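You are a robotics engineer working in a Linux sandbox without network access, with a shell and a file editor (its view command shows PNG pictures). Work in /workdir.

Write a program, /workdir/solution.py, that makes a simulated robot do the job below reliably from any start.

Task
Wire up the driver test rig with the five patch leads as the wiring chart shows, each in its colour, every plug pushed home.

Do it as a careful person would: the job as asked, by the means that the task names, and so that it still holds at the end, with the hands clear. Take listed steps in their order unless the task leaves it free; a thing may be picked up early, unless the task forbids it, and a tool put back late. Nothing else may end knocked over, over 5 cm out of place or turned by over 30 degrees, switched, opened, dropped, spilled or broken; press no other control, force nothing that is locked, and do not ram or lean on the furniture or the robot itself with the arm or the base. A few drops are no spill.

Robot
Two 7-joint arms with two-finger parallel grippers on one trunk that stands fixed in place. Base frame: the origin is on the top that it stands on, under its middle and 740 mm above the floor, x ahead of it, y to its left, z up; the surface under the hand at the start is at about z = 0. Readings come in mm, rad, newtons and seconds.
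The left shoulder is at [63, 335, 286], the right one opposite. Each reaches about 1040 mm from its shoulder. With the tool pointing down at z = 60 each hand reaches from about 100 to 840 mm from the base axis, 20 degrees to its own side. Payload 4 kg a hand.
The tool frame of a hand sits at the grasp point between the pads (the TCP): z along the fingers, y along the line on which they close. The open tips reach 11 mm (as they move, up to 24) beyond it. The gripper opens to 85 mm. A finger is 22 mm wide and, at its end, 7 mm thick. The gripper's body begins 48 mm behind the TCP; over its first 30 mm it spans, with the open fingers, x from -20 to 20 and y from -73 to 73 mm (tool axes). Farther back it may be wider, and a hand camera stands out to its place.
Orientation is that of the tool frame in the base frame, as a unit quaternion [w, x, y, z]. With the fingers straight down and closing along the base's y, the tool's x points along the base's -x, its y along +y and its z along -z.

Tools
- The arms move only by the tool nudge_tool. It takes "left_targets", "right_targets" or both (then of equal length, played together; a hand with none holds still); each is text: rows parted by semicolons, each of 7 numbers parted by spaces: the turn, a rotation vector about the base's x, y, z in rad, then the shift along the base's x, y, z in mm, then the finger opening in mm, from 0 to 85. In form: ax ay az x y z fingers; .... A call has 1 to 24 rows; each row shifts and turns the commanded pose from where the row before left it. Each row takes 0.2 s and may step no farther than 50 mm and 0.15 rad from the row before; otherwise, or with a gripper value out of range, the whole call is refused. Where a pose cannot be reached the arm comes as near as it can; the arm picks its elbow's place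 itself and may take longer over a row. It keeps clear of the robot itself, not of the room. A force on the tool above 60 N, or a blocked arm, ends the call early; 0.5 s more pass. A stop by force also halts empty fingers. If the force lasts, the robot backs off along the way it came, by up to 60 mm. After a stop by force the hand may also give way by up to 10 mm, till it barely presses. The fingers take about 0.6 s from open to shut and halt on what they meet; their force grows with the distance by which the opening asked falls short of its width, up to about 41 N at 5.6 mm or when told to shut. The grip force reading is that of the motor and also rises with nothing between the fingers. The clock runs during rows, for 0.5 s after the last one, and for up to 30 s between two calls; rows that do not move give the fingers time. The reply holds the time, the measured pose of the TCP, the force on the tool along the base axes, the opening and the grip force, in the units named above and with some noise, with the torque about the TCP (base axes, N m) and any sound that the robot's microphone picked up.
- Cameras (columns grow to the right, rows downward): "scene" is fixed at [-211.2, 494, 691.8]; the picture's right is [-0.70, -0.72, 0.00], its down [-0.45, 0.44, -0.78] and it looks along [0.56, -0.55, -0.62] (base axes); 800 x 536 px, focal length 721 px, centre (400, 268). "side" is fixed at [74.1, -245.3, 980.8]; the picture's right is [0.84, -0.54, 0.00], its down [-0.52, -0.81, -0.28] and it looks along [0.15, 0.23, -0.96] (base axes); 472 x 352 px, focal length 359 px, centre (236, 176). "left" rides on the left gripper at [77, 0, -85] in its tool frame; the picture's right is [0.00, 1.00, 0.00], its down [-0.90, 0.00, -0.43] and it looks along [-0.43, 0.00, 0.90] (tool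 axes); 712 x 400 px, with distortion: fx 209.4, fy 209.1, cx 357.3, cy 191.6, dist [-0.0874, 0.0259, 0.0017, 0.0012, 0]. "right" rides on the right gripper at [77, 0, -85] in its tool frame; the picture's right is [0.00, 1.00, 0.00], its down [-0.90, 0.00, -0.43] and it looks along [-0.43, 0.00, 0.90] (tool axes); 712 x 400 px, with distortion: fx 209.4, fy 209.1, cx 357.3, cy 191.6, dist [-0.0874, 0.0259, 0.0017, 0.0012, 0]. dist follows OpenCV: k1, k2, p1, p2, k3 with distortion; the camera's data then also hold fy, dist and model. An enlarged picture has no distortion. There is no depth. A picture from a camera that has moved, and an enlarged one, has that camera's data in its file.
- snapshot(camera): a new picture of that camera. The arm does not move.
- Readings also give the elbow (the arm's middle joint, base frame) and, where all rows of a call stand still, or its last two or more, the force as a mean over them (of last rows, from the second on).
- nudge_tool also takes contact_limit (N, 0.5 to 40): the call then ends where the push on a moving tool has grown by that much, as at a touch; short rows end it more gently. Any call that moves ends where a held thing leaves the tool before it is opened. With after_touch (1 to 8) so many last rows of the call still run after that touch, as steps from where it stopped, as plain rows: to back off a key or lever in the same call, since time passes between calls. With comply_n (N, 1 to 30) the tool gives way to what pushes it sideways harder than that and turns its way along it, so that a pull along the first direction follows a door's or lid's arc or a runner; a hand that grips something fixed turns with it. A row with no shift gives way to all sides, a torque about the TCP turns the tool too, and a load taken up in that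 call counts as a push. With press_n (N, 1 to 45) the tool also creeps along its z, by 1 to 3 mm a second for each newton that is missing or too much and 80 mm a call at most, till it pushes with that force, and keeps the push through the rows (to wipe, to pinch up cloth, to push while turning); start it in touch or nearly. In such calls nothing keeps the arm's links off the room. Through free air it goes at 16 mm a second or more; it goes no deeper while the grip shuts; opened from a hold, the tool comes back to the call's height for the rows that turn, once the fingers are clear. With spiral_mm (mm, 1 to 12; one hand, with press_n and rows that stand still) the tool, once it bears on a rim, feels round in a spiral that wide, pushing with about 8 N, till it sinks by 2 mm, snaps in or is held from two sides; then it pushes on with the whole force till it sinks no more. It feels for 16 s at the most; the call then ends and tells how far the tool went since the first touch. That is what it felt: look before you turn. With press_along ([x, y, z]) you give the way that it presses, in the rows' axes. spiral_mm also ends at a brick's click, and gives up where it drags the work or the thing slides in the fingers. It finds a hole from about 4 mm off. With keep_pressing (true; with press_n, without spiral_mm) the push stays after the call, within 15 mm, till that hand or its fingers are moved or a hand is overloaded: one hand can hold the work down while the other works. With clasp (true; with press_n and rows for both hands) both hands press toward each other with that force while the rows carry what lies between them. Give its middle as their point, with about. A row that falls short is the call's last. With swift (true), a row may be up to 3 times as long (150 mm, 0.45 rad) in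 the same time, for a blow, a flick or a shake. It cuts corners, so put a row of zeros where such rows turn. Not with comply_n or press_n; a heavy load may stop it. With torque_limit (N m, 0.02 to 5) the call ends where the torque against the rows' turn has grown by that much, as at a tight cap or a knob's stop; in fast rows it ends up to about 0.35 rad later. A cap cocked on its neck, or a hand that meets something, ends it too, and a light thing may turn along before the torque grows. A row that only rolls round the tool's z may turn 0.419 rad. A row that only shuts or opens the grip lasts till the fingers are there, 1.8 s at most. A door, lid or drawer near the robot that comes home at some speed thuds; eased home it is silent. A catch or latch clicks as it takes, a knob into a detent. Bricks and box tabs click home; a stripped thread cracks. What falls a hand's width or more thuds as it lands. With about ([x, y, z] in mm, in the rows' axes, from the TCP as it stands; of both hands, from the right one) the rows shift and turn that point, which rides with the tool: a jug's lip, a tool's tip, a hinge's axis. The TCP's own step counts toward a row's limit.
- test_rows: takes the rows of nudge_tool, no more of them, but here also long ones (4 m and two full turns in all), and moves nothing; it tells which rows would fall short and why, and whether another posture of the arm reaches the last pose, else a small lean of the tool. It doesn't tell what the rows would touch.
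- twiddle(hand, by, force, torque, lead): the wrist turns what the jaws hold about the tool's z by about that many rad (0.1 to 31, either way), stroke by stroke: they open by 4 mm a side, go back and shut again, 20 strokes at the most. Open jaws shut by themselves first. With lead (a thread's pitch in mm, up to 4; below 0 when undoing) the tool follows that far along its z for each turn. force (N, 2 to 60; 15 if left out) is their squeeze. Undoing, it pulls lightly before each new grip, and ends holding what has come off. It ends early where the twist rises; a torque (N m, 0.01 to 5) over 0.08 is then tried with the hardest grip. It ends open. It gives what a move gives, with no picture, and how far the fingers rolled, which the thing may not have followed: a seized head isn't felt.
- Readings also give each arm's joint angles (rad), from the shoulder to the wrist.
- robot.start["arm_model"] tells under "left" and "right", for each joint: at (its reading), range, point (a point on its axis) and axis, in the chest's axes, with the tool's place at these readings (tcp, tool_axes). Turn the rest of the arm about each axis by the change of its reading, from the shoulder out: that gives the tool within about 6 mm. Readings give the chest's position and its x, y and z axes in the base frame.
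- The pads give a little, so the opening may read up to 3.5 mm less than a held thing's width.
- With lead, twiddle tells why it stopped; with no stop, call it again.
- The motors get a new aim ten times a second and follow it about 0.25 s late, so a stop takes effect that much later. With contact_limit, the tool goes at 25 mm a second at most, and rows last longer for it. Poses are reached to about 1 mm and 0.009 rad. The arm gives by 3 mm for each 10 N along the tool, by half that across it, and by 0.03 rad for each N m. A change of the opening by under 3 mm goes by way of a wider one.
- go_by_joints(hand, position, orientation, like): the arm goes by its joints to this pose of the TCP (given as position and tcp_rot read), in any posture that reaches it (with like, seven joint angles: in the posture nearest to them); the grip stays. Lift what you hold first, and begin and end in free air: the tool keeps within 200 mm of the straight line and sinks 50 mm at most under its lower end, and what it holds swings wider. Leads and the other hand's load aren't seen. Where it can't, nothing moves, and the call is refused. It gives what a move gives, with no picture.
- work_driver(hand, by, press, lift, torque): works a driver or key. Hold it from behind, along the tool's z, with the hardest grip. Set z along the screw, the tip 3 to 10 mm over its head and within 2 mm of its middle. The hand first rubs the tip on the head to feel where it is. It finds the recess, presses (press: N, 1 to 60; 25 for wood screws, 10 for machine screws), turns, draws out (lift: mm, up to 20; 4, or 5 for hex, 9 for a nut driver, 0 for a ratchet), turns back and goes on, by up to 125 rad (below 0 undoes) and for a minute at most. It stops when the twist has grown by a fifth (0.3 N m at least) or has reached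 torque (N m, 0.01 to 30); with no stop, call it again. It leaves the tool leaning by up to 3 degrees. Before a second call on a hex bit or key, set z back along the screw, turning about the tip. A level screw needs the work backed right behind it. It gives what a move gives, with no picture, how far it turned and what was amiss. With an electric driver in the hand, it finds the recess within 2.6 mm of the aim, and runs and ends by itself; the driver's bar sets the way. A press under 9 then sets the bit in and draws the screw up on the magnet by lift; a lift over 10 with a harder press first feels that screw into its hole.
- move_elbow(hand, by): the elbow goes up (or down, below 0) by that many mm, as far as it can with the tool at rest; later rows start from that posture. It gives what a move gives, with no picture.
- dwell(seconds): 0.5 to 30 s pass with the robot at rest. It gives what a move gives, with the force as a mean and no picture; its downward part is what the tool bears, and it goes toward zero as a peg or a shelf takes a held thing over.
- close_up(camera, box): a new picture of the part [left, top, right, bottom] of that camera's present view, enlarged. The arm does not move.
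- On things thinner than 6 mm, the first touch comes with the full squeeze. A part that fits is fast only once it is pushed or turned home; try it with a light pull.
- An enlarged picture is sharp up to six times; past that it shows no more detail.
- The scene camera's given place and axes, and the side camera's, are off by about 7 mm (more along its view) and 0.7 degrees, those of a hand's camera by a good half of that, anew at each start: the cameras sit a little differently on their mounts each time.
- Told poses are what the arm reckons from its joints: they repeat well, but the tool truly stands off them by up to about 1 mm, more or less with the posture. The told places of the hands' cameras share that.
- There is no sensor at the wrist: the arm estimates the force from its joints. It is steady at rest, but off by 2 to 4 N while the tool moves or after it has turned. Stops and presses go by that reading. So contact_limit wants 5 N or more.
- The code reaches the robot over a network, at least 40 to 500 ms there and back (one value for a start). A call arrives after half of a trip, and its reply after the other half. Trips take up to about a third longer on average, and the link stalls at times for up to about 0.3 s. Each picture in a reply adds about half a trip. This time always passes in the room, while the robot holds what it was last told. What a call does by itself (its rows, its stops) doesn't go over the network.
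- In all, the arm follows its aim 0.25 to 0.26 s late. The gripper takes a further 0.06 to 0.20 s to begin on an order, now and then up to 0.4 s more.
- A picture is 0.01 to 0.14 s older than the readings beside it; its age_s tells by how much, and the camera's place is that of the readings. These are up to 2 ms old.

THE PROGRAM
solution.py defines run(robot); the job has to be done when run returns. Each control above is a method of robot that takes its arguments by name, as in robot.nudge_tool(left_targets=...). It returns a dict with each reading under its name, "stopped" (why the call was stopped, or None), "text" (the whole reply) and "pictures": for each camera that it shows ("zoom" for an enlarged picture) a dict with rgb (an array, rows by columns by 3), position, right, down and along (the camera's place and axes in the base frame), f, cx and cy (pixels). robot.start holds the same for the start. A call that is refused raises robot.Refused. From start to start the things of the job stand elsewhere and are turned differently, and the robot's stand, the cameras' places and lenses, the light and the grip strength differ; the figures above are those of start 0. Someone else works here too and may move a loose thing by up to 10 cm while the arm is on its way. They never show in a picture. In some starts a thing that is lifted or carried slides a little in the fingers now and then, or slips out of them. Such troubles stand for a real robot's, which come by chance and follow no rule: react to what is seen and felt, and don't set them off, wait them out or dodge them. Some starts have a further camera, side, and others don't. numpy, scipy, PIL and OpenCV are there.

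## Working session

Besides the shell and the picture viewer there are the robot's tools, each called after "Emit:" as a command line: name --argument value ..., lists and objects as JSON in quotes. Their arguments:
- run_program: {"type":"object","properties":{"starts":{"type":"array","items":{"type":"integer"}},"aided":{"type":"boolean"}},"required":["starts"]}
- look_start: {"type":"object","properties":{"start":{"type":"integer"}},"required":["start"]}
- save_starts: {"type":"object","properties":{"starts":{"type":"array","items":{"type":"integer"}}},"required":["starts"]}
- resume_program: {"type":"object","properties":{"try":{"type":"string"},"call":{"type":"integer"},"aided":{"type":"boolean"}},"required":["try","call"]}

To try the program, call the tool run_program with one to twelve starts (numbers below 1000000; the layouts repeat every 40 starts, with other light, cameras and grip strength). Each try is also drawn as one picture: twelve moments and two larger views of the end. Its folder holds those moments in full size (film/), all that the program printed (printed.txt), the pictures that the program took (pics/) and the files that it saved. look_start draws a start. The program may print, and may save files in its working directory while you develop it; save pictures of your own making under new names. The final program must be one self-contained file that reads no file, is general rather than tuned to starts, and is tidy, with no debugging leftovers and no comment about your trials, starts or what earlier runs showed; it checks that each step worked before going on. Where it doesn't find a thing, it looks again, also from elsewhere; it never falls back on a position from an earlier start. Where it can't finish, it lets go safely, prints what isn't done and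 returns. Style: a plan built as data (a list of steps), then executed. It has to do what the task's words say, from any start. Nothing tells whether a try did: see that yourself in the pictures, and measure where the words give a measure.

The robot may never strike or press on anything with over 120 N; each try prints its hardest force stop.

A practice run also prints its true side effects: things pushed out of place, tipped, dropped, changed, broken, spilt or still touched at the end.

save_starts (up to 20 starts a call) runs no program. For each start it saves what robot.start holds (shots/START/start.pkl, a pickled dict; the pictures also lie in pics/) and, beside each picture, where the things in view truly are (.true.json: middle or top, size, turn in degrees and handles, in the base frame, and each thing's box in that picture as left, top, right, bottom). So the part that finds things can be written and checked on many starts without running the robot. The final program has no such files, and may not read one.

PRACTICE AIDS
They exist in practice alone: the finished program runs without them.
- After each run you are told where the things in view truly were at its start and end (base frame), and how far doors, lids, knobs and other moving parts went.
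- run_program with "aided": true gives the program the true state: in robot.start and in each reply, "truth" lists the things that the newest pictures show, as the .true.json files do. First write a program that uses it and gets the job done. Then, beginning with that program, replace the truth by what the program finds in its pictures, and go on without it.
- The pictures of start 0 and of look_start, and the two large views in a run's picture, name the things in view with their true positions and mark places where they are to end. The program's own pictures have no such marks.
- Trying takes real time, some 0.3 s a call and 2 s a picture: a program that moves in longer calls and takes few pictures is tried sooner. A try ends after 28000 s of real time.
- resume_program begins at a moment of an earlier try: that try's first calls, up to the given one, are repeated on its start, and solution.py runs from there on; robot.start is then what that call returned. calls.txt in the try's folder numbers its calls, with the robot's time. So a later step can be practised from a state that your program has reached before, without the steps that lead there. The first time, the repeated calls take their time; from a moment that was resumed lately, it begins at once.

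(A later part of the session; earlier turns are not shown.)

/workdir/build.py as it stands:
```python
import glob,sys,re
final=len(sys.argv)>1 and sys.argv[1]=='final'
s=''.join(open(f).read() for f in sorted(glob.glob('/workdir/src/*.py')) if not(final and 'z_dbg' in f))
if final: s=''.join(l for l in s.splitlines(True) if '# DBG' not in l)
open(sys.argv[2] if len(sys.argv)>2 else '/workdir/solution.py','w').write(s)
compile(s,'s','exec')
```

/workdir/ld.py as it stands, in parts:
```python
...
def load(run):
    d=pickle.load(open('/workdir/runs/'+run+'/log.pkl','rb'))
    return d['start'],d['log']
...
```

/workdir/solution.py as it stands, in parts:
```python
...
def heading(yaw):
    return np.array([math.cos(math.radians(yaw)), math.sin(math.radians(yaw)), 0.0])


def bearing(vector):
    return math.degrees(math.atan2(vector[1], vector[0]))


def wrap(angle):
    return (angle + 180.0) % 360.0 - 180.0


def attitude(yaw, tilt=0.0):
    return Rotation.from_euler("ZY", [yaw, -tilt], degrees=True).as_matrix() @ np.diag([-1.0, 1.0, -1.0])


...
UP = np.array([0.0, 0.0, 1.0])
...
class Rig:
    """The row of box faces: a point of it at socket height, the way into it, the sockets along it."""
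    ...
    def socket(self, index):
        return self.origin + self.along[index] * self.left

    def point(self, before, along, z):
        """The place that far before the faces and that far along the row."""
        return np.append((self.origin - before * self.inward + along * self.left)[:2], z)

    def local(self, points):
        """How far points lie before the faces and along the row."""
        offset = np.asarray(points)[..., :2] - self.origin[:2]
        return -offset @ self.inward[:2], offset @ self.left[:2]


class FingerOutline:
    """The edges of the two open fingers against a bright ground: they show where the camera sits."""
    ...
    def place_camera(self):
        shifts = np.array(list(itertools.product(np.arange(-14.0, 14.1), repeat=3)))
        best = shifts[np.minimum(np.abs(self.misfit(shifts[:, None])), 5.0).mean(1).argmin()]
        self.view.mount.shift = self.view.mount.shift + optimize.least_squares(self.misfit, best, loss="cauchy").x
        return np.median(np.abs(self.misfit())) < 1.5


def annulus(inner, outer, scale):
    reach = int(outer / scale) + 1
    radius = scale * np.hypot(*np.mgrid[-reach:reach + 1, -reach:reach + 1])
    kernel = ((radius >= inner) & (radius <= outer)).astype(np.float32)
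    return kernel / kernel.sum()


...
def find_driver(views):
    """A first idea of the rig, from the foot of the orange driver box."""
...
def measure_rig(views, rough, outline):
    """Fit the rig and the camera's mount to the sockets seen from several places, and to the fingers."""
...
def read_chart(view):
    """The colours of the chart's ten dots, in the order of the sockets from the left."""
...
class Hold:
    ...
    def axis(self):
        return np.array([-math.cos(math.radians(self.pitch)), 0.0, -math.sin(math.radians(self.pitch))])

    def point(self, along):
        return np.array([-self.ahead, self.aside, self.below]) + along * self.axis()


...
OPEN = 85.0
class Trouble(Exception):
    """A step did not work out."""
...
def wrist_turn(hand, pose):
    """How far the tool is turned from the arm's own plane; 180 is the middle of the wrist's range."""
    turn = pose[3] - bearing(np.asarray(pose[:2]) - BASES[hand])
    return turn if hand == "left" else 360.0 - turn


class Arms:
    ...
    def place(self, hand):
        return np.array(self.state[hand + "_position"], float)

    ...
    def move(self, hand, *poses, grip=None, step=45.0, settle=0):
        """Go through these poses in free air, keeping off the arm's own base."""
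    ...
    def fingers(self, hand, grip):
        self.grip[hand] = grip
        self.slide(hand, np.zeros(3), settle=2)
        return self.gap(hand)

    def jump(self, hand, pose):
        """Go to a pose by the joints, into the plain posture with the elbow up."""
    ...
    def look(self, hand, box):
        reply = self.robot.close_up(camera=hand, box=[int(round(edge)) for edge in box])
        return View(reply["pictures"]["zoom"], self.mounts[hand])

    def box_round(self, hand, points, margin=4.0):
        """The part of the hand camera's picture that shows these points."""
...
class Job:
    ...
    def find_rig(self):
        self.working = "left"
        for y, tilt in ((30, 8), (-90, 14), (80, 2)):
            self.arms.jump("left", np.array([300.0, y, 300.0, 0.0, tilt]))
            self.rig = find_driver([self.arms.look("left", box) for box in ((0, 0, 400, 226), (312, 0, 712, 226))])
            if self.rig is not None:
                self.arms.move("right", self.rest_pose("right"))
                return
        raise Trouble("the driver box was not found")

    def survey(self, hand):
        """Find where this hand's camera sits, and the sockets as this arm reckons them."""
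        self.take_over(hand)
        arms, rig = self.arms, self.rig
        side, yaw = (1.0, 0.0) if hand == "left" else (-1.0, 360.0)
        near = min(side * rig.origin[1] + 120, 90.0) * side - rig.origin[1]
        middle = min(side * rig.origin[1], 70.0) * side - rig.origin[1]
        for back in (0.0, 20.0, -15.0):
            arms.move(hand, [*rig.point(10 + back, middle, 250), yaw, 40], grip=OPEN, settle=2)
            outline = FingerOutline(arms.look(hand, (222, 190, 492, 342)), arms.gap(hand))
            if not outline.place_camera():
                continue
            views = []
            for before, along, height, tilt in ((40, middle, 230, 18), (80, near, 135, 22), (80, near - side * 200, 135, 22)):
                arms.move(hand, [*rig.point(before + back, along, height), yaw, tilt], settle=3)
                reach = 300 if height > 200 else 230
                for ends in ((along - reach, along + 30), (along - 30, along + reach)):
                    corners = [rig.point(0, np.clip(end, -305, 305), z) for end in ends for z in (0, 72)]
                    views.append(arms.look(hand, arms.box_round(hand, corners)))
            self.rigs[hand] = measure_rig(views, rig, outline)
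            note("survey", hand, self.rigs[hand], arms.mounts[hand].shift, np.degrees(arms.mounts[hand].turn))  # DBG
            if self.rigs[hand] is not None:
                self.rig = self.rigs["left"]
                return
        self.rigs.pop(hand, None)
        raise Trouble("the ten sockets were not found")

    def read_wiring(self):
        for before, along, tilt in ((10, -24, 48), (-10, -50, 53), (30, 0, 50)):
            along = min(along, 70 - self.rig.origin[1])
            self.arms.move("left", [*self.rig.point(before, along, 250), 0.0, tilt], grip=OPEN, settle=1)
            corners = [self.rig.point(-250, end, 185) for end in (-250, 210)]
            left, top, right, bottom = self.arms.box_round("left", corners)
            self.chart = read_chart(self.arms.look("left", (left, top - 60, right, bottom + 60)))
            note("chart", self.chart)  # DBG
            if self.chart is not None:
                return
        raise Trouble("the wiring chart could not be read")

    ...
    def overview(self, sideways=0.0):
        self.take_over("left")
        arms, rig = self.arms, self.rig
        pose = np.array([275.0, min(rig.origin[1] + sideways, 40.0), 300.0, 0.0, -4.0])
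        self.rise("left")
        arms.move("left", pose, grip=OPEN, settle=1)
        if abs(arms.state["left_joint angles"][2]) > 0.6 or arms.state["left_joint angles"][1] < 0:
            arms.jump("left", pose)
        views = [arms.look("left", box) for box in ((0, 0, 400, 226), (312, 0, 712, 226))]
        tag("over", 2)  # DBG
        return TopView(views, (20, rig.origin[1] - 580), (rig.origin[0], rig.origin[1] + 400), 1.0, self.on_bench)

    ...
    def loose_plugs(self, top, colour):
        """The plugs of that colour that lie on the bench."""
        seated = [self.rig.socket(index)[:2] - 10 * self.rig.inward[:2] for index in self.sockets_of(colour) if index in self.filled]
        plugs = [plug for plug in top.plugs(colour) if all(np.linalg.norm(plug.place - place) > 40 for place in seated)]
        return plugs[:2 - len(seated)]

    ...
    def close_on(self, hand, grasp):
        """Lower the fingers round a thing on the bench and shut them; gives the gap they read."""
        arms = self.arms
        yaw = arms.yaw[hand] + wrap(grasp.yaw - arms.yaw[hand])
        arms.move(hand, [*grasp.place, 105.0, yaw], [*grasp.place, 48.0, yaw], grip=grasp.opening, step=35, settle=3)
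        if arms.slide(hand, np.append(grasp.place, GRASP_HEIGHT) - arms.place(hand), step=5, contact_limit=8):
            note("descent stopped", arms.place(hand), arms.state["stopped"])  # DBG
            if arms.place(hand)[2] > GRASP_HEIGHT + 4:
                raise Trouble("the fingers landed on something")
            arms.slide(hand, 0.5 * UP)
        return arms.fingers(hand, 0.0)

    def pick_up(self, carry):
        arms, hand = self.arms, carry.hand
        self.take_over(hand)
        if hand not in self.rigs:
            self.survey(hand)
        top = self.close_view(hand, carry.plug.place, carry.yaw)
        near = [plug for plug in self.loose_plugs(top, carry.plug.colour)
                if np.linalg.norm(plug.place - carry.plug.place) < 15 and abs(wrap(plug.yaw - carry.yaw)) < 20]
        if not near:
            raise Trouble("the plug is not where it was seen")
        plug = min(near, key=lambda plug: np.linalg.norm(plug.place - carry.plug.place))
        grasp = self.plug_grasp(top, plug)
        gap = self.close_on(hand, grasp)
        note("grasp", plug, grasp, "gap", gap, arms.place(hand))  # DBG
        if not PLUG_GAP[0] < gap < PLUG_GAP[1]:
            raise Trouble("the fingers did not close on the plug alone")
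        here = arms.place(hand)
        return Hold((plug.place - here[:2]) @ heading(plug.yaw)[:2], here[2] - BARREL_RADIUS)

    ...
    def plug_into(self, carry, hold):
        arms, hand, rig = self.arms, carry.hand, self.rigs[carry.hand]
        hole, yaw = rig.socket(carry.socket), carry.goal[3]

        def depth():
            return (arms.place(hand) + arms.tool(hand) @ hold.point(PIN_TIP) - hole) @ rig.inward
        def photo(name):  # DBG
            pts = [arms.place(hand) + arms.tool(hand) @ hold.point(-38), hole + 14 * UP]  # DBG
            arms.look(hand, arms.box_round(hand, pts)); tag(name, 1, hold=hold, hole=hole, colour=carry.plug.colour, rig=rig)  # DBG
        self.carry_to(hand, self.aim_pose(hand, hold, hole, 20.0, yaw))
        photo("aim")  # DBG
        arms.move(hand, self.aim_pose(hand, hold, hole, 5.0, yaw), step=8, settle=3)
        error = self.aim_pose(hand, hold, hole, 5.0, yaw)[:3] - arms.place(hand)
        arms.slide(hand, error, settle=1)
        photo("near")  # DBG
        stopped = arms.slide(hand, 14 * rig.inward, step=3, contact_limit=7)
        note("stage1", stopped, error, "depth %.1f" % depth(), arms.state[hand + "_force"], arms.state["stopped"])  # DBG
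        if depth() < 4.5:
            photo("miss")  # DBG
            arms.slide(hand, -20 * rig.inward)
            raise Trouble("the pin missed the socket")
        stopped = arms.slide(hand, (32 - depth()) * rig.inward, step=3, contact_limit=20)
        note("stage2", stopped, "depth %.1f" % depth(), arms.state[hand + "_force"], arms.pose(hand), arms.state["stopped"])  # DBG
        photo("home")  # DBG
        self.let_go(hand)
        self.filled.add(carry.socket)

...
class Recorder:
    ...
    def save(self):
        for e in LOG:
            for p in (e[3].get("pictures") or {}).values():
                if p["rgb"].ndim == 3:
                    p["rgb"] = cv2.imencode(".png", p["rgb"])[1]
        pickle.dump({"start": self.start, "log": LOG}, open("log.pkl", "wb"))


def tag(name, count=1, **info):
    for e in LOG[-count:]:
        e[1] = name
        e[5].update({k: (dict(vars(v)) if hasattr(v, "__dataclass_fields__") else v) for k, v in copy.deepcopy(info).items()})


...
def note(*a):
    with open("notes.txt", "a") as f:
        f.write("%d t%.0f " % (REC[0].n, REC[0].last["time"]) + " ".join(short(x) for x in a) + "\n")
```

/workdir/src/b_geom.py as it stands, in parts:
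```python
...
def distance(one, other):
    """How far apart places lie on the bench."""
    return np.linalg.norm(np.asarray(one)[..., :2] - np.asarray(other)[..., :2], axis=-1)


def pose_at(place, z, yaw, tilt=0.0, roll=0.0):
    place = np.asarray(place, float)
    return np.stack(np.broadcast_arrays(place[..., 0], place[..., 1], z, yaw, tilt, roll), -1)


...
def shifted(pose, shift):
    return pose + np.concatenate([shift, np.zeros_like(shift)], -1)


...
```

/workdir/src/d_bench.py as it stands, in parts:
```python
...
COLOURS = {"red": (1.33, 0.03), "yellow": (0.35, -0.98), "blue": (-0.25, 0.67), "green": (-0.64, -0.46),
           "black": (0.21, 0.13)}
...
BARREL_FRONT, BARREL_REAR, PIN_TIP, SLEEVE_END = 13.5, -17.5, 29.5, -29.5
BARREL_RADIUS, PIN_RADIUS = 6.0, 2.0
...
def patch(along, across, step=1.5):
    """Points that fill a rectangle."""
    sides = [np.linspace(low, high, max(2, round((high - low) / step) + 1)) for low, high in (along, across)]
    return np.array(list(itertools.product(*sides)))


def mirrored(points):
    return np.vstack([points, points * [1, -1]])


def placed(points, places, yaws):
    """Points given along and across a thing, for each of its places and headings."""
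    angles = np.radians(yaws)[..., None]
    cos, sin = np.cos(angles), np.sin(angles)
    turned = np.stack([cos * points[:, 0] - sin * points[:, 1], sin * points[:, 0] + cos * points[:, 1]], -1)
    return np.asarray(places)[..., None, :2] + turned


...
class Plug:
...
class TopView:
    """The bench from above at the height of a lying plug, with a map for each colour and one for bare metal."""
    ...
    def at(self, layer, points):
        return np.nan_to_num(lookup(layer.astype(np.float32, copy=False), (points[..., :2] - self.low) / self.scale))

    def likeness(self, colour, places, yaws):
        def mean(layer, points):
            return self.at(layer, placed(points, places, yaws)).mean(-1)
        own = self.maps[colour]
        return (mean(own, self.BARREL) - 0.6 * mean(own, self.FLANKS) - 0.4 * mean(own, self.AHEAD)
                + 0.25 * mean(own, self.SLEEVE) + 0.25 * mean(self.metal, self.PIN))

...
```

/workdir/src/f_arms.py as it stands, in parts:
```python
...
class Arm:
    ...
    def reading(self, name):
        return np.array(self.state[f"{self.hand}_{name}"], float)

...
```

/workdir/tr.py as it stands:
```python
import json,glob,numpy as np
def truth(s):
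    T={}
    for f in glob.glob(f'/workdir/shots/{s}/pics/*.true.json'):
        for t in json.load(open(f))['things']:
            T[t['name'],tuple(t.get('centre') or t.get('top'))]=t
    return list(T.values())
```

```bash
cd /workdir && cat > src/g_job.py <<'EOF'


# ---------------------------------------------------------------- where the hand can go and how it can grip

HOVER = 110.0            # how far back along its axis the hand stands to look at what it will pick up
CARRY_HEIGHT = 95.0
HANG_HEIGHT = 400.0      # a lead held by one plug then hangs clear of the bench
BOX_HEIGHT = 100.0
STANDOFF = 14.0          # between pin and face when a plug is lowered before its socket
TETHER = 260.0           # how far a plug is laid from the other end of its lead at the most
CABLE_RADIUS = 1.75
UPRIGHT = 3.0            # this little tilt keeps the knuckles off the boxes
GRIP_OFFSET = -9.0
LEANS = np.array(list(itertools.product((UPRIGHT, 12, 22, 30, 36, -10, -20, -30), (0, -8, 8, -15, 15))))


@dataclass
class Grasp:
    """A way to grip a plug or a stretch of cable. Only a firm one will do for plugging in."""
    thing: Plug
    pose: np.ndarray
    firm: bool
    cost: float
    on_cable: bool = False


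def grip_pose(place, yaw, tilt=UPRIGHT, roll=0.0, opening=20.0, height=BARREL_RADIUS):
    """The pose with the fingers round a round thing that lies at this place, their tips just off the bench."""
    pose = pose_at(place, height, yaw, tilt, roll)
    axis, (tilt, roll) = attitude(pose)[..., 2], np.abs(np.sin(np.radians(np.moveaxis(pose[..., 4:], -1, 0))))
    tips = 1.0 + 11 * tilt + (opening / 2 + 7) * roll
    return shifted(pose, -axis * (TIP_REACH + (height - tips) / axis[..., 2])[..., None])


def drawn_back(pose, by=HOVER):
    return shifted(pose, -by * attitude(pose)[..., 2])


class Room:
    """Which poses the left arm can take between the boxes, the wall and the robot's own posts."""

    def __init__(self, arm, rig):
        self.arm, self.rig = arm, rig
        before, along = np.meshgrid(np.arange(100.0, 281, 20), np.arange(-340.0, 341, 20))
        self.spots = rig.point(before.ravel(), along.ravel())[:, :2]

    def allows(self, pose):
        wrist, turn = self.arm.wrist(pose), self.arm.wrist_turn(pose)
        stretch, plane = np.linalg.norm(wrist, axis=-1), heading(bearing(wrist) + 90)
        balls, radii = pose[..., None, :3] + HAND[:, :3] @ np.swapaxes(attitude(pose), -1, -2), HAND[:, 3]
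        before, along = self.rig.local(balls)
        low = balls[..., 2] - radii
        clear = (((before > radii + 3) | (low > BOX_HEIGHT)) & (along > radii - 570) & ((along < 380 - radii) | (low > 120))
                 & ((low > 12) | (radii < 10)) & (distance(balls, np.zeros(2)) > radii + 50))
        for post in SHOULDERS.values():
            clear &= distance(balls, post) > radii + 66
        return (clear.all(-1) & (stretch > 258) & (stretch < 700) & (distance(wrist, np.zeros(2)) > 235)
                & (turn > -12) & (turn < 320) & (np.abs(plane @ self.arm.shoulder) > 110))

    def on_bench(self, points):
        before, along = self.rig.local(points)
        posts = [distance(points, post) > 55 for post in SHOULDERS.values()] + [distance(points, np.zeros(2)) > 70]
        return (before > 5) & (along > -580) & (along < 400) & np.all(posts, axis=0)

    def ease(self, places, yaws, spread, turn):
        """How sure it is, from 0 to 1, that a plug laid about there can be gripped upright."""
        hits = []
        for (x, y), error in itertools.product(((1, 0), (-1, 0), (0, 1), (0, -1)), (-turn, 0, turn)):
            yaw = (yaws + error + 70) % 360 - 70
            hits.append(self.allows(grip_pose(places + spread * np.array([x, y]), yaw)) * np.where(yaw > 200, 0.7, 1.0))
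        return np.mean(hits, axis=0)

    def grasps(self, thing, on_cable=False):
        """All the ways to grip this thing: upright or leaning, from either end."""
        for turn in (0, 360, 180, -180):
            backward = turn % 360 != 0
            offsets = (0.0 if backward or on_cable else GRIP_OFFSET) + LEANS[:, :1] / 7
            poses = grip_pose(thing.place + offsets * heading(thing.yaw + turn)[:2], thing.yaw + turn, *LEANS.T,
                              height=CABLE_RADIUS if on_cable else BARREL_RADIUS)
            usable = self.allows(poses) & self.allows(drawn_back(poses))
            if on_cable:
                usable &= (np.abs(poses[:, 4]) < 25) & (poses[:, 5] == 0)
            for pose in poses[usable]:
                firm = not (backward or on_cable) and 0 < pose[4] < 15 and abs(pose[5]) < 10
                yield Grasp(thing, pose, firm, abs(pose[4] - UPRIGHT) / 25 + abs(pose[5]) / 12 + 2.0 * (not firm), on_cable)


def finger_room(top, grasp):
    """The opening and the slide along the thing that leave least in the fingers' way, and how much that is."""
    own = CABLE_RADIUS + 1 if grasp.on_cable else BARREL_RADIUS
    openings = {20: 0.0, 17: 0.3} if grasp.on_cable or grasp.pose[5] else {24: 0.0, 20: 0.15, 17: 0.4, 32: 0.1}
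    tips = drawn_back(grasp.pose, -20)
    choices = []
    for (opening, dislike), slide in itertools.product(openings.items(), (0, -3, 3)):
        def cover(across):
            points = placed(mirrored(patch((slide - 11, slide + 11), across, 1.0)), tips, tips[3])
            return top.at(top.things, points).mean()
        cost = 10 * cover((opening / 2 - 1, opening / 2 + 8.5)) + 10 * cover((own + 2, max(opening / 2, own + 3)))
        choices.append((cost + dislike + abs(slide) / 12, opening, slide))
    return min(choices)


@dataclass
class Hold:
    """A held plug's pin tip in the tool frame, and the tool's tilt at which that plug is level."""
    tip: np.ndarray
    tilt: float


# ---------------------------------------------------------------- the job

class Job:
    def __init__(self, robot):
        self.arm, self.idle_arm = Arm(robot, "left"), Arm(robot, "right")
        self.rig = self.room = self.chart = self.top = None
        self.filled = set()
        self.tried = []

    def sockets_of(self, colour):
        return {index for index, shown in enumerate(self.chart) if shown == colour}

    def gate(self, index):
        """Where the cable leaves a plug that sits in this socket."""
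        return self.rig.point(43, self.rig.along[index])[:2]

    # ------------------------------------------------------------ getting ready

    def raise_idle_arm(self):
        self.idle_arm.jump(pose_at((340, -335), 560, 180))

    def find_rig(self):
        for y, tilt in ((30, 8), (-90, 14), (80, 2)):
            self.arm.jump(pose_at((300, y), 300, 0, tilt))
            self.rig = find_driver([self.arm.look(box) for box in ((0, 0, 400, 226), (312, 0, 712, 226))])
            if self.rig is not None:
                return
        raise Trouble("the driver box was not found")

    def measure_sockets(self):
        """Find where the hand's camera sits, and the sockets as this arm reckons them."""
        arm, rough = self.arm, self.rig
        near, middle = min(120, 90 - rough.origin[1]), min(0, 70 - rough.origin[1])
        for back in (0.0, 20.0, -15.0):
            arm.move(pose_at(rough.point(10 + back, middle), 250, 0, 40), grip=OPEN, settle=2)
            outline = FingerOutline(arm.look((222, 190, 492, 342)), arm.gap)
            if not outline.place_camera():
                continue
            views = []
            for before, along, height, tilt in ((40, middle, 230, 18), (80, near, 135, 22), (80, near - 200, 135, 22)):
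                arm.move(pose_at(rough.point(before + back, along), height, 0, tilt), settle=3)
                reach = 300 if height > 200 else 230
                for ends in ((along - reach, along + 30), (along - 30, along + reach)):
                    corners = [rough.point(0, np.clip(end, -305, 305), z) for end in ends for z in (0, 72)]
                    views.append(arm.look(arm.box_round(corners)))
            self.rig = measure_rig(views, rough, outline)
            note("survey", self.rig and self.rig.origin, arm.mount.shift, np.degrees(arm.mount.turn))  # DBG
            if self.rig is not None:
                self.room = Room(arm, self.rig)
                return
        raise Trouble("the ten sockets were not found")

    def read_wiring(self):
        for before, along, tilt in ((10, -24, 48), (-10, -50, 53), (30, 0, 50)):
            self.arm.move(pose_at(self.rig.point(before, min(along, 70 - self.rig.origin[1])), 250, 0, tilt), settle=1)
            left, top, right, bottom = self.arm.box_round([self.rig.point(-250, end, 185) for end in (-250, 210)])
            self.chart = read_chart(self.arm.look((left, top - 60, right, bottom + 60)))
            if self.chart is not None:
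                return
        raise Trouble("the wiring chart could not be read")

    # ------------------------------------------------------------ looking at the leads

    def overview(self, sideways=0.0):
        arm, rig = self.arm, self.rig
        pose, here = pose_at((275, min(rig.origin[1], 40.0) + sideways), 300, 0, -4), arm.pose
        arm.move(pose_at(here, max(here[2], 170), *here[3:]), pose, settle=1)
        arm.fingers(OPEN)
        joints = arm.reading("joint angles")
        if abs(joints[2]) > 0.6 or joints[1] < 0 or abs(joints[4]) > 1.0:
            note("posture", joints)  # DBG
            arm.jump(pose)
        views = [arm.look(box) for box in ((0, 0, 400, 226), (312, 0, 712, 226))]
        tag("over", 2, rig=rig, filled=self.filled, shift=arm.mount.shift, turn=arm.mount.turn)  # DBG
        self.top = TopView(views, (20, rig.origin[1] - 580), (rig.origin[0], rig.origin[1] + 400), 1.0, self.room.on_bench)

    def loose_plugs(self, top, colour):
        """The plugs of that colour that lie on the bench."""
        seated = [self.rig.socket(index) - 10 * self.rig.inward for index in self.sockets_of(colour) & self.filled]
        plugs = [plug for plug in top.plugs(colour) if all(distance(plug.place, place) > 40 for place in seated)]
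        return plugs[:2 - len(seated)]

    def order_of_leads(self):
        """Leads go first that lie on top, and whose cable will then cover the fewest other plugs."""
        places = {colour: [self.rig.local(plug.place) for plug in self.top.plugs(colour)[:2]] for colour in COLOURS}
        above = {colour: self.top.lying_on(colour) for colour in COLOURS}
        note("above", above)  # DBG
        order = []
        while len(order) < len(COLOURS):
            waiting = [colour for colour in COLOURS if colour not in order]

            def harm(colour):
                low, high = sorted(self.rig.along[list(self.sockets_of(colour))])
                covered = sum(before < 200 and low - 40 < along < high + 40
                              for name in waiting if name != colour for before, along in places[name])
                nearest = min((before for before, _ in places[colour]), default=400)
                return 3 * len(above[colour] & set(waiting)) + covered + nearest / 150
            order.append(min(waiting, key=harm))
        return order

    # ------------------------------------------------------------ choosing

    def choose_grasp(self, colour):
        anchored = bool(self.sockets_of(colour) & self.filled)
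        plugs = self.loose_plugs(self.top, colour)
        options = []
        for plug in plugs:
            if self.setbacks(plug.place) < 3:
                for grasp in sorted(self.room.grasps(plug), key=lambda grasp: grasp.cost)[:6]:
                    cost = grasp.cost + finger_room(self.top, grasp)[0] + 1.2 * self.setbacks(plug.place)
                    options.append((cost + anchored * grasp.firm * abs(grasp.pose[3]) / 250, grasp))
        note("choose", colour, plugs)  # DBG
        if not options:
            raise Trouble(f"no {colour} plug can be gripped")
        return min(options, key=lambda option: option[0])[1]

    def setbacks(self, place):
        return sum(distance(place, earlier) < 15 for earlier in self.tried)

    def landing(self, colour, goal):
        """The best spot for the free end of a lead whose held end goes to the goal, and its cost."""
        spots = self.room.spots
        spots = spots[(np.abs(distance(spots, goal) - 205) < 45) & self.room.allows(self.hang_pose(spots))]
        costs = 4 * (1 - self.room.ease(spots, bearing(spots - goal), 35, 35)) + 12 * self.top.clutter(spots, 45, colour)
        return min(zip(costs, spots), key=lambda option: option[0], default=(9.0, goal))

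    def hang_pose(self, spot):
        return pose_at(spot + 60 * self.rig.inward[:2], HANG_HEIGHT, 0, UPRIGHT)

    def resting_pose(self, colour, grasp):
        """The pose that lays what is gripped on a free spot, where it is easy to take up again."""
        spots, here = self.room.spots, self.arm.pose
        for index in self.sockets_of(colour) & self.filled:
            spots = spots[distance(spots, self.gate(index)) < TETHER]
        options = []
        for turn in range(-150, 151, 30):
            poses = shifted(grip_pose(spots, grasp.pose[3] + turn, grasp.pose[4]), 2 * UP)
            yaw = (grasp.thing.yaw + turn + 70) % 360 - 70
            costs = (6 * (1 - self.room.ease(spots, yaw, 18, 20)) + 12 * self.top.clutter(spots, 35, colour)
                     + distance(spots, here) / 400 + abs(turn) / 300 + abs(yaw - 45) / 300)
            options += zip(costs[self.room.allows(poses)], poses[self.room.allows(poses)])
        if not options:
            raise Trouble(f"there is no room to lay the {colour} lead down")
        return min(options, key=lambda option: option[0])[1]

    def aim_pose(self, hold, index, standoff, rise=0.0):
        """The pose with the held plug on a socket's axis and its tip that far before the face."""
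        poses = pose_at(np.zeros(2), 0, self.rig.yaw, hold.tilt, np.array([0, -7, 7, -14, 14, -21, 21, -28]))
        poses = shifted(poses, self.rig.socket(index) + rise * UP - attitude(poses) @ hold.tip)
        usable = self.room.allows(shifted(poses, 10 * self.rig.inward)) & self.room.allows(shifted(poses, -STANDOFF * self.rig.inward))
        return shifted(poses[usable.argmax()], -standoff * self.rig.inward)

    # ------------------------------------------------------------ handling

    def pick_up(self, grasp):
        """Look at the thing from close by, lower the fingers round it and shut them."""
        arm, thing = self.arm, grasp.thing
        hover = drawn_back(grasp.pose)
        hover = next((pose for pose in [shifted(hover, 25 * heading(hover[3]))] if self.room.allows(pose)), hover)
        arm.move(shifted(hover, 55 * UP), hover, settle=3)
        top = TopView([arm.look((200, 50, 514, 226))], thing.place - 100, thing.place + 100, 0.5, self.room.on_bench)
        tag("hover", grasp=grasp.pose)  # DBG
        near = [plug for plug in top.plugs(thing.colour) if distance(plug.place, thing.place) < 15 and abs(wrap(plug.yaw - thing.yaw)) < 20]
        if not near:
            raise Trouble("the plug is not where it was seen")
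        plug = min(near, key=lambda plug: distance(plug.place, thing.place))
        grasp = min(self.room.grasps(plug), key=lambda new: np.abs(new.pose - grasp.pose)[3:].sum(), default=None)
        if grasp is None or abs(grasp.pose[3] - hover[3]) > 30:
            raise Trouble("the plug lies out of reach")
        cost, opening, slide = finger_room(top, grasp)
        pose = shifted(grasp.pose, slide * heading(grasp.pose[3]))
        arm.move(drawn_back(pose, 80), drawn_back(pose, 23), grip=opening, step=35, settle=3)
        if arm.slide(pose[:3] - arm.place, step=5, contact_limit=8):
            note("descent stopped", arm.place - pose[:3])  # DBG
            if arm.place[2] > pose[2] + 4:
                raise Trouble("the fingers landed on something")
            arm.slide(0.5 * UP)
        arm.fingers(0.0)
        note("grasp", plug, pose, opening, "cost", cost, "gap", arm.gap, arm.pose - pose)  # DBG
        if not 9.3 < arm.gap < 13.0:
            raise Trouble("the fingers did not close on the plug alone")
        tip = (np.append(plug.place, BARREL_RADIUS) + PIN_TIP * heading(plug.yaw) - arm.place) @ arm.tool
        return grasp, Hold(tip * [1, 0, 1], arm.pose[4])

    def lifted(self):
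        """Two poses that take the hand off the bench and away from the boxes."""
        here = self.arm.pose
        out = -max(0.0, 90 - self.rig.local(here)[0]) * self.rig.inward
        return shifted(drawn_back(here, 35), 0.3 * out), shifted(drawn_back(here, 35), out + 35 * UP)

    def lower_to(self, goal):
        self.arm.move(pose_at(goal, CARRY_HEIGHT, *goal[3:]), goal, step=28, settle=3)

    def let_go(self):
        self.arm.fingers(min(max(24.0, self.arm.gap + 6), OPEN))
        here = self.arm.pose
        out = -max(0.0, 45 - self.rig.local(here)[0]) * self.rig.inward
        self.arm.move(shifted(drawn_back(here, 20), 0.2 * out), shifted(drawn_back(here, 90), out))

    def plug_into(self, index, hold):
        """Feel the pin into the socket and push until the plug snaps home."""
        arm, inward = self.arm, self.rig.inward

        def depth():
            return (arm.place + arm.tool @ hold.tip - self.rig.socket(index)) @ inward

        def push():
            return -arm.reading("force") @ inward
        def photo(name):  # DBG
            pts = [arm.place + arm.tool @ hold.tip - 68 * inward, self.rig.socket(index) + 14 * UP]  # DBG
            arm.look(arm.box_round(pts)); tag(name, 1, hold=hold, index=index, rig=self.rig, shift=arm.mount.shift, turn=arm.mount.turn)  # DBG
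        self.lower_to(self.aim_pose(hold, index, STANDOFF))
        photo("aim")  # DBG
        for rise in (0, 3, -3, 6, -6):
            near = self.aim_pose(hold, index, 5.0, rise)
            arm.move(near, step=8, settle=3)
            arm.slide(near[:3] - arm.place, settle=1)
            arm.slide(14 * inward, step=3, contact_limit=7)
            note("enter", index, "rise", rise, "roll", near[5], "depth", depth(), arm.reading("force"))  # DBG
            if depth() > 4.5:
                break
            photo("miss")  # DBG
            arm.slide(-(depth() + 5) * inward)
        else:
            raise Trouble("the pin missed the socket")
        earlier = arm.heard.count("snap")
        for force in (14, 20, 27):
            arm.slide((max(16 - depth(), 0) + (force - push()) / STIFFNESS) * inward, step=3, settle=2, contact_limit=force + 8)
            note("push", force, "depth", depth(), arm.reading("force"), arm.state.get("heard"), bool(arm.state["stopped"]))  # DBG
            if arm.heard.count("snap") > earlier:
                self.filled.add(index)
                break
        for _ in range(3):
            if abs(push()) > 2.5:
                arm.slide(-push() / STIFFNESS * inward, step=4, settle=2)
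        note("eased", depth(), arm.reading("force"))  # DBG
        if index not in self.filled:
            arm.slide(-(depth() + 10) * inward, step=4)
            raise Trouble("the plug did not snap home")
        self.let_go()

    def put_down(self, colour, grasp):
        goal = self.resting_pose(colour, grasp)
        note("put down", goal)  # DBG
        if self.arm.place[2] < CARRY_HEIGHT - 10:
            self.arm.move(*self.lifted(), step=28)
        self.lower_to(goal)
        self.let_go()

    def move_one_plug(self, colour):
        """Take up a plug of this colour and bring it into a socket, or else to a better place."""
        free = self.sockets_of(colour) - self.filled
        grasp = self.choose_grasp(colour)
        self.tried.append(grasp.thing.place)
        try:
            grasp, hold = self.pick_up(grasp)
        except Trouble:
            self.let_go()
            raise
        try:
            index, way = min(free), self.lifted()
            if len(free) == 2:
                goals = {index: self.gate(index) for index in free} if grasp.firm else {index: self.resting_pose(colour, grasp)[:2]}
                index = min(goals, key=lambda index: self.landing(colour, goals[index])[0])
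                cost, spot = self.landing(colour, goals[index])
                note("landing", index, spot, bearing(spot - goals[index]), "cost", cost)  # DBG
                way += (self.hang_pose(spot),)
            self.arm.move(*way, step=28, settle=3 * (len(free) == 2))
            if len(free) == 2:  # DBG
                self.arm.robot.snapshot(camera="scene"); tag("hang"); self.arm.look((156, 0, 556, 226)); tag("hanghand")  # DBG
            if grasp.firm:
                self.plug_into(index, hold)
            else:
                self.put_down(colour, grasp)
        except Trouble as trouble:
            note("holding", trouble)  # DBG
            if self.arm.grip == 0 and self.arm.gap > 5 and index not in self.filled:
                self.put_down(colour, grasp)
            else:
                self.let_go()
            raise

    def wire(self, colour):
        self.tried = []
        for attempt in range(9):
            if self.sockets_of(colour) <= self.filled:
                return
            try:
                self.overview()
                self.move_one_plug(colour)
            except Trouble as trouble:
                note("TROUBLE", trouble)  # DBG
                if "can be gripped" in str(trouble): return  # DBG


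def run(robot):
    robot = Recorder(robot)  # DBG
    job = Job(robot)
    try:
        job.raise_idle_arm()
        job.find_rig()
        job.measure_sockets()
        job.read_wiring()
        job.overview()
        order = job.order_of_leads()
        note("order", order)  # DBG
        for colour in order:
            job.wire(colour)
        job.overview()
        print(len(job.filled), job.arm.heard.split())
    finally:
        robot.save()  # DBG
EOF
python3 - <<'EOF'
p='/workdir/src/d_bench.py';s=open(p).read()
s=s.replace('''    def likeness(self''','''    def clutter(self, places, radius, colour):
        """The share of the bench round these places that leads of other colours cover."""
        others = np.maximum.reduce([layer for name, layer in self.maps.items() if name != colour])
        return self.at(cv2.filter2D(others, -1, annulus(0, radius, self.scale)), places)

    def lying_on(self, colour):
        """The colours that break this one's line: those leads lie on top of it."""
        own = (self.maps[colour] > 0.6).astype(np.uint8)
        reach = round(11 / self.scale)
        between = np.zeros(own.shape, bool)
        for angle in range(0, 180, 15):
            end = np.round(reach * (1 + heading(angle)[:2])).astype(int).tolist()
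            ray = cv2.line(np.zeros((2 * reach + 1,) * 2, np.uint8), (reach, reach), end, 1)
            between |= (cv2.dilate(own, ray) & cv2.dilate(own, ray[::-1, ::-1].copy())) > 0
        return {name for name, layer in self.maps.items()
                if name != colour and np.sum(between & (own == 0) & (layer > 0.6)) * self.scale ** 2 > 5}

    def likeness(self''')
open(p,'w').write(s)
EOF
python3 build.py && cat > t7.py <<'EOF'
import time,pickle
exec(open('solution.py').read())
from tr import truth
class R: pass
for s in range(40):
    r=R();r.start=pickle.load(open(f'shots/{s}/start.pkl','rb'))
    T=truth(s);ch=[t for t in T if t['name']=='wiring chart'][0]['centre']
    fx=435.5 if ch[0]>620 else 385.5
    cy=min((-87,-37,13,63,113),key=lambda c:abs(c-23-ch[1]-12))
    job=Job(r);job.rig=Rig(np.array([fx,cy,36.]),0.,np.array([268,216,138,86,11,-38,-92,-141,-216,-268.]));job.room=Room(job.arm,job.rig)
    out=[]
    for c in COLOURS:
        G=[]
        for t in T:
            if t['name']==c+' banana plug':
                yaw=(t['yaw']+90)%180
                G+=list(job.room.grasps(Plug(c,np.array(t['centre'][:2]),yaw,1)))
        g=min(G,key=lambda g:g.cost,default=None)
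        if g is None: out.append(c+' NONE')
        elif g.cost>0: out.append('%s %s %s'%(c,g.pose.round(0),g.firm))
    h=Hold(np.array([-37.4,0,22.3]),3.)
    rolls=[job.aim_pose(h,i,14)[5] for i in range(10)]
    ok=[job.room.allows(job.aim_pose(h,i,14)) and job.room.allows(job.aim_pose(h,i,-10)) for i in range(10)]
    print(s,fx,cy,out,[int(x) for x in rolls] if any(rolls) and s in(1,6,14,22) else '', '' if all(ok) else ok)
EOF
python3 t7.py | grep -v "\[\]  $"
```

```text
1 435.5 -87 ['black [ 326. -384.   29.   54.  -10.   -8.] False'] [0, 0, 0, 0, 0, 0, 0, 0, -7, -14] 
2 435.5 13 ['red [132. 265.  27.  95.  36.   0.] False', 'black [ 329. -288.   28.   72.    3.   -8.] True']  
3 435.5 13 ['red [243. 336.  29. 127.  12.   8.] True']  
4 435.5 13 ['red [217. 316.  27. 102.  36.   0.] False', 'blue [350. 214.  28. 104.   3.  -8.] True']  
5 435.5 -87 ['red [257. 197.  27.  67.  12.   0.] True', 'black [ 229. -319.   27.   91.  -10.    0.] False']  
6 385.5 -37 ['red [143. 164.  29.  98.  12.   8.] True']  
7 435.5 13 ['red [285. 298.  28.  91.   3.   8.] True']  
8 385.5 -37 ['red [137. 190.  30.  71.  22.   8.] False']  
9 435.5 63 ['red [202. 371.  27. 119.  36.   0.] False', 'blue [345. 285.  28. 110.   3.  -8.] True']  
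10 435.5 13 ['red [269. 359.  30.  86.  22.   8.] False']  
11 435.5 -37 ['green [340. -92.  28. 120.   3.  -8.] True', 'black [ 229. -319.   26.  -60.    3.    0.] False']  
12 435.5 13 ['red [241. 265.  29.  59.   3.  15.] False', 'black [ 303. -289.   26.  -79.    3.    0.] False']  
13 435.5 -87 ['blue [358.  35.  28. 105.   3.  -8.] True', 'green [ 341. -280.   26.  -69.    3.    0.] False']  
14 385.5 113 ['red [219. 361.  29. 104.  36.   8.] False', 'yellow [129. 181.  28. 110.  22.   0.] False', 'blue [305. 288.  27.  98.  12.   0.] True']  
15 435.5 -87 ['red [129.  93.  28.  72.   3.   8.] True']  
16 385.5 -37 ['red [299. 286.  28.  65.   3.   8.] True', 'blue [290. 105.  28. 113.   3.  -8.] True', 'black [ 247. -334.   28.   65.    3.   -8.] True']  
17 435.5 -37 ['red [204. 198.  27. 113.  12.   0.] True']  
18 435.5 -87 ['red [103. 167.  28. 117.  22.   0.] False', 'black [ 320. -385.   28.   99.  -20.    0.] False']  
19 435.5 13 ['red [278. 330.  28.  96.   3.   8.] True']  
20 435.5 13 ['red [270. 309.  28. 113.   3.   8.] True']  
21 435.5 13 ['red [272. 336.  28. 100.   3.   8.] True']  
22 435.5 63 ['red [122. 254.  27.  90.  36.   0.] False']  
23 385.5 -37 ['red [ 99. 151.  29.  94.  12.   8.] True']  
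25 435.5 13 ['red [233. 350.  31.  76.  36.  15.] False']  
26 435.5 13 ['red [231. 327.  30.  57. -10.  15.] False']  
27 435.5 13 ['red [274. 237.  27.  99.  12.   0.] True']  
29 435.5 13 ['red [206. 206.  29.  76.  12.   8.] True']  
30 435.5 -87 ['red [136. 146.  27. 116.  12.   0.] True', 'blue [361.  78.  28. 101.   3.  -8.] True']  
31 435.5 13 ['red [178. 248.  27.  81.  36.   0.] False']  
32 435.5 13 ['red [170. 189.  28.  72.  22.   0.] False']  
33 435.5 13 ['red [182. 232.  28. 112.  22.   0.] False', 'blue [345. 223.  28. 112.   3.  -8.] True']  
34 435.5 13 ['red [234. 233.  29.  62.   3.  15.] False']  
35 385.5 -37 ['red [151. 258.  28. 109.  30.   0.] False', 'blue [276. 224.  27.  81.  12.   0.] True']  
36 435.5 13 ['red [166. 219.  28. 105.  22.   0.] False']  
37 435.5 -37 ['red [151. 217.  28. 123.  22.   0.] False', 'blue [368. 110.  27.  77.  12.   0.] True', 'black [ 262. -314.   28.   62.    3.   -8.] True']  
38 435.5 63 ['red [258. 263.  29.  97.  12.   8.] True']  
39 435.5 13 ['red [300. 312.  28.  69.   3.   8.] True', 'black [ 282. -299.   28.   91.    3.   -8.] True']  
```

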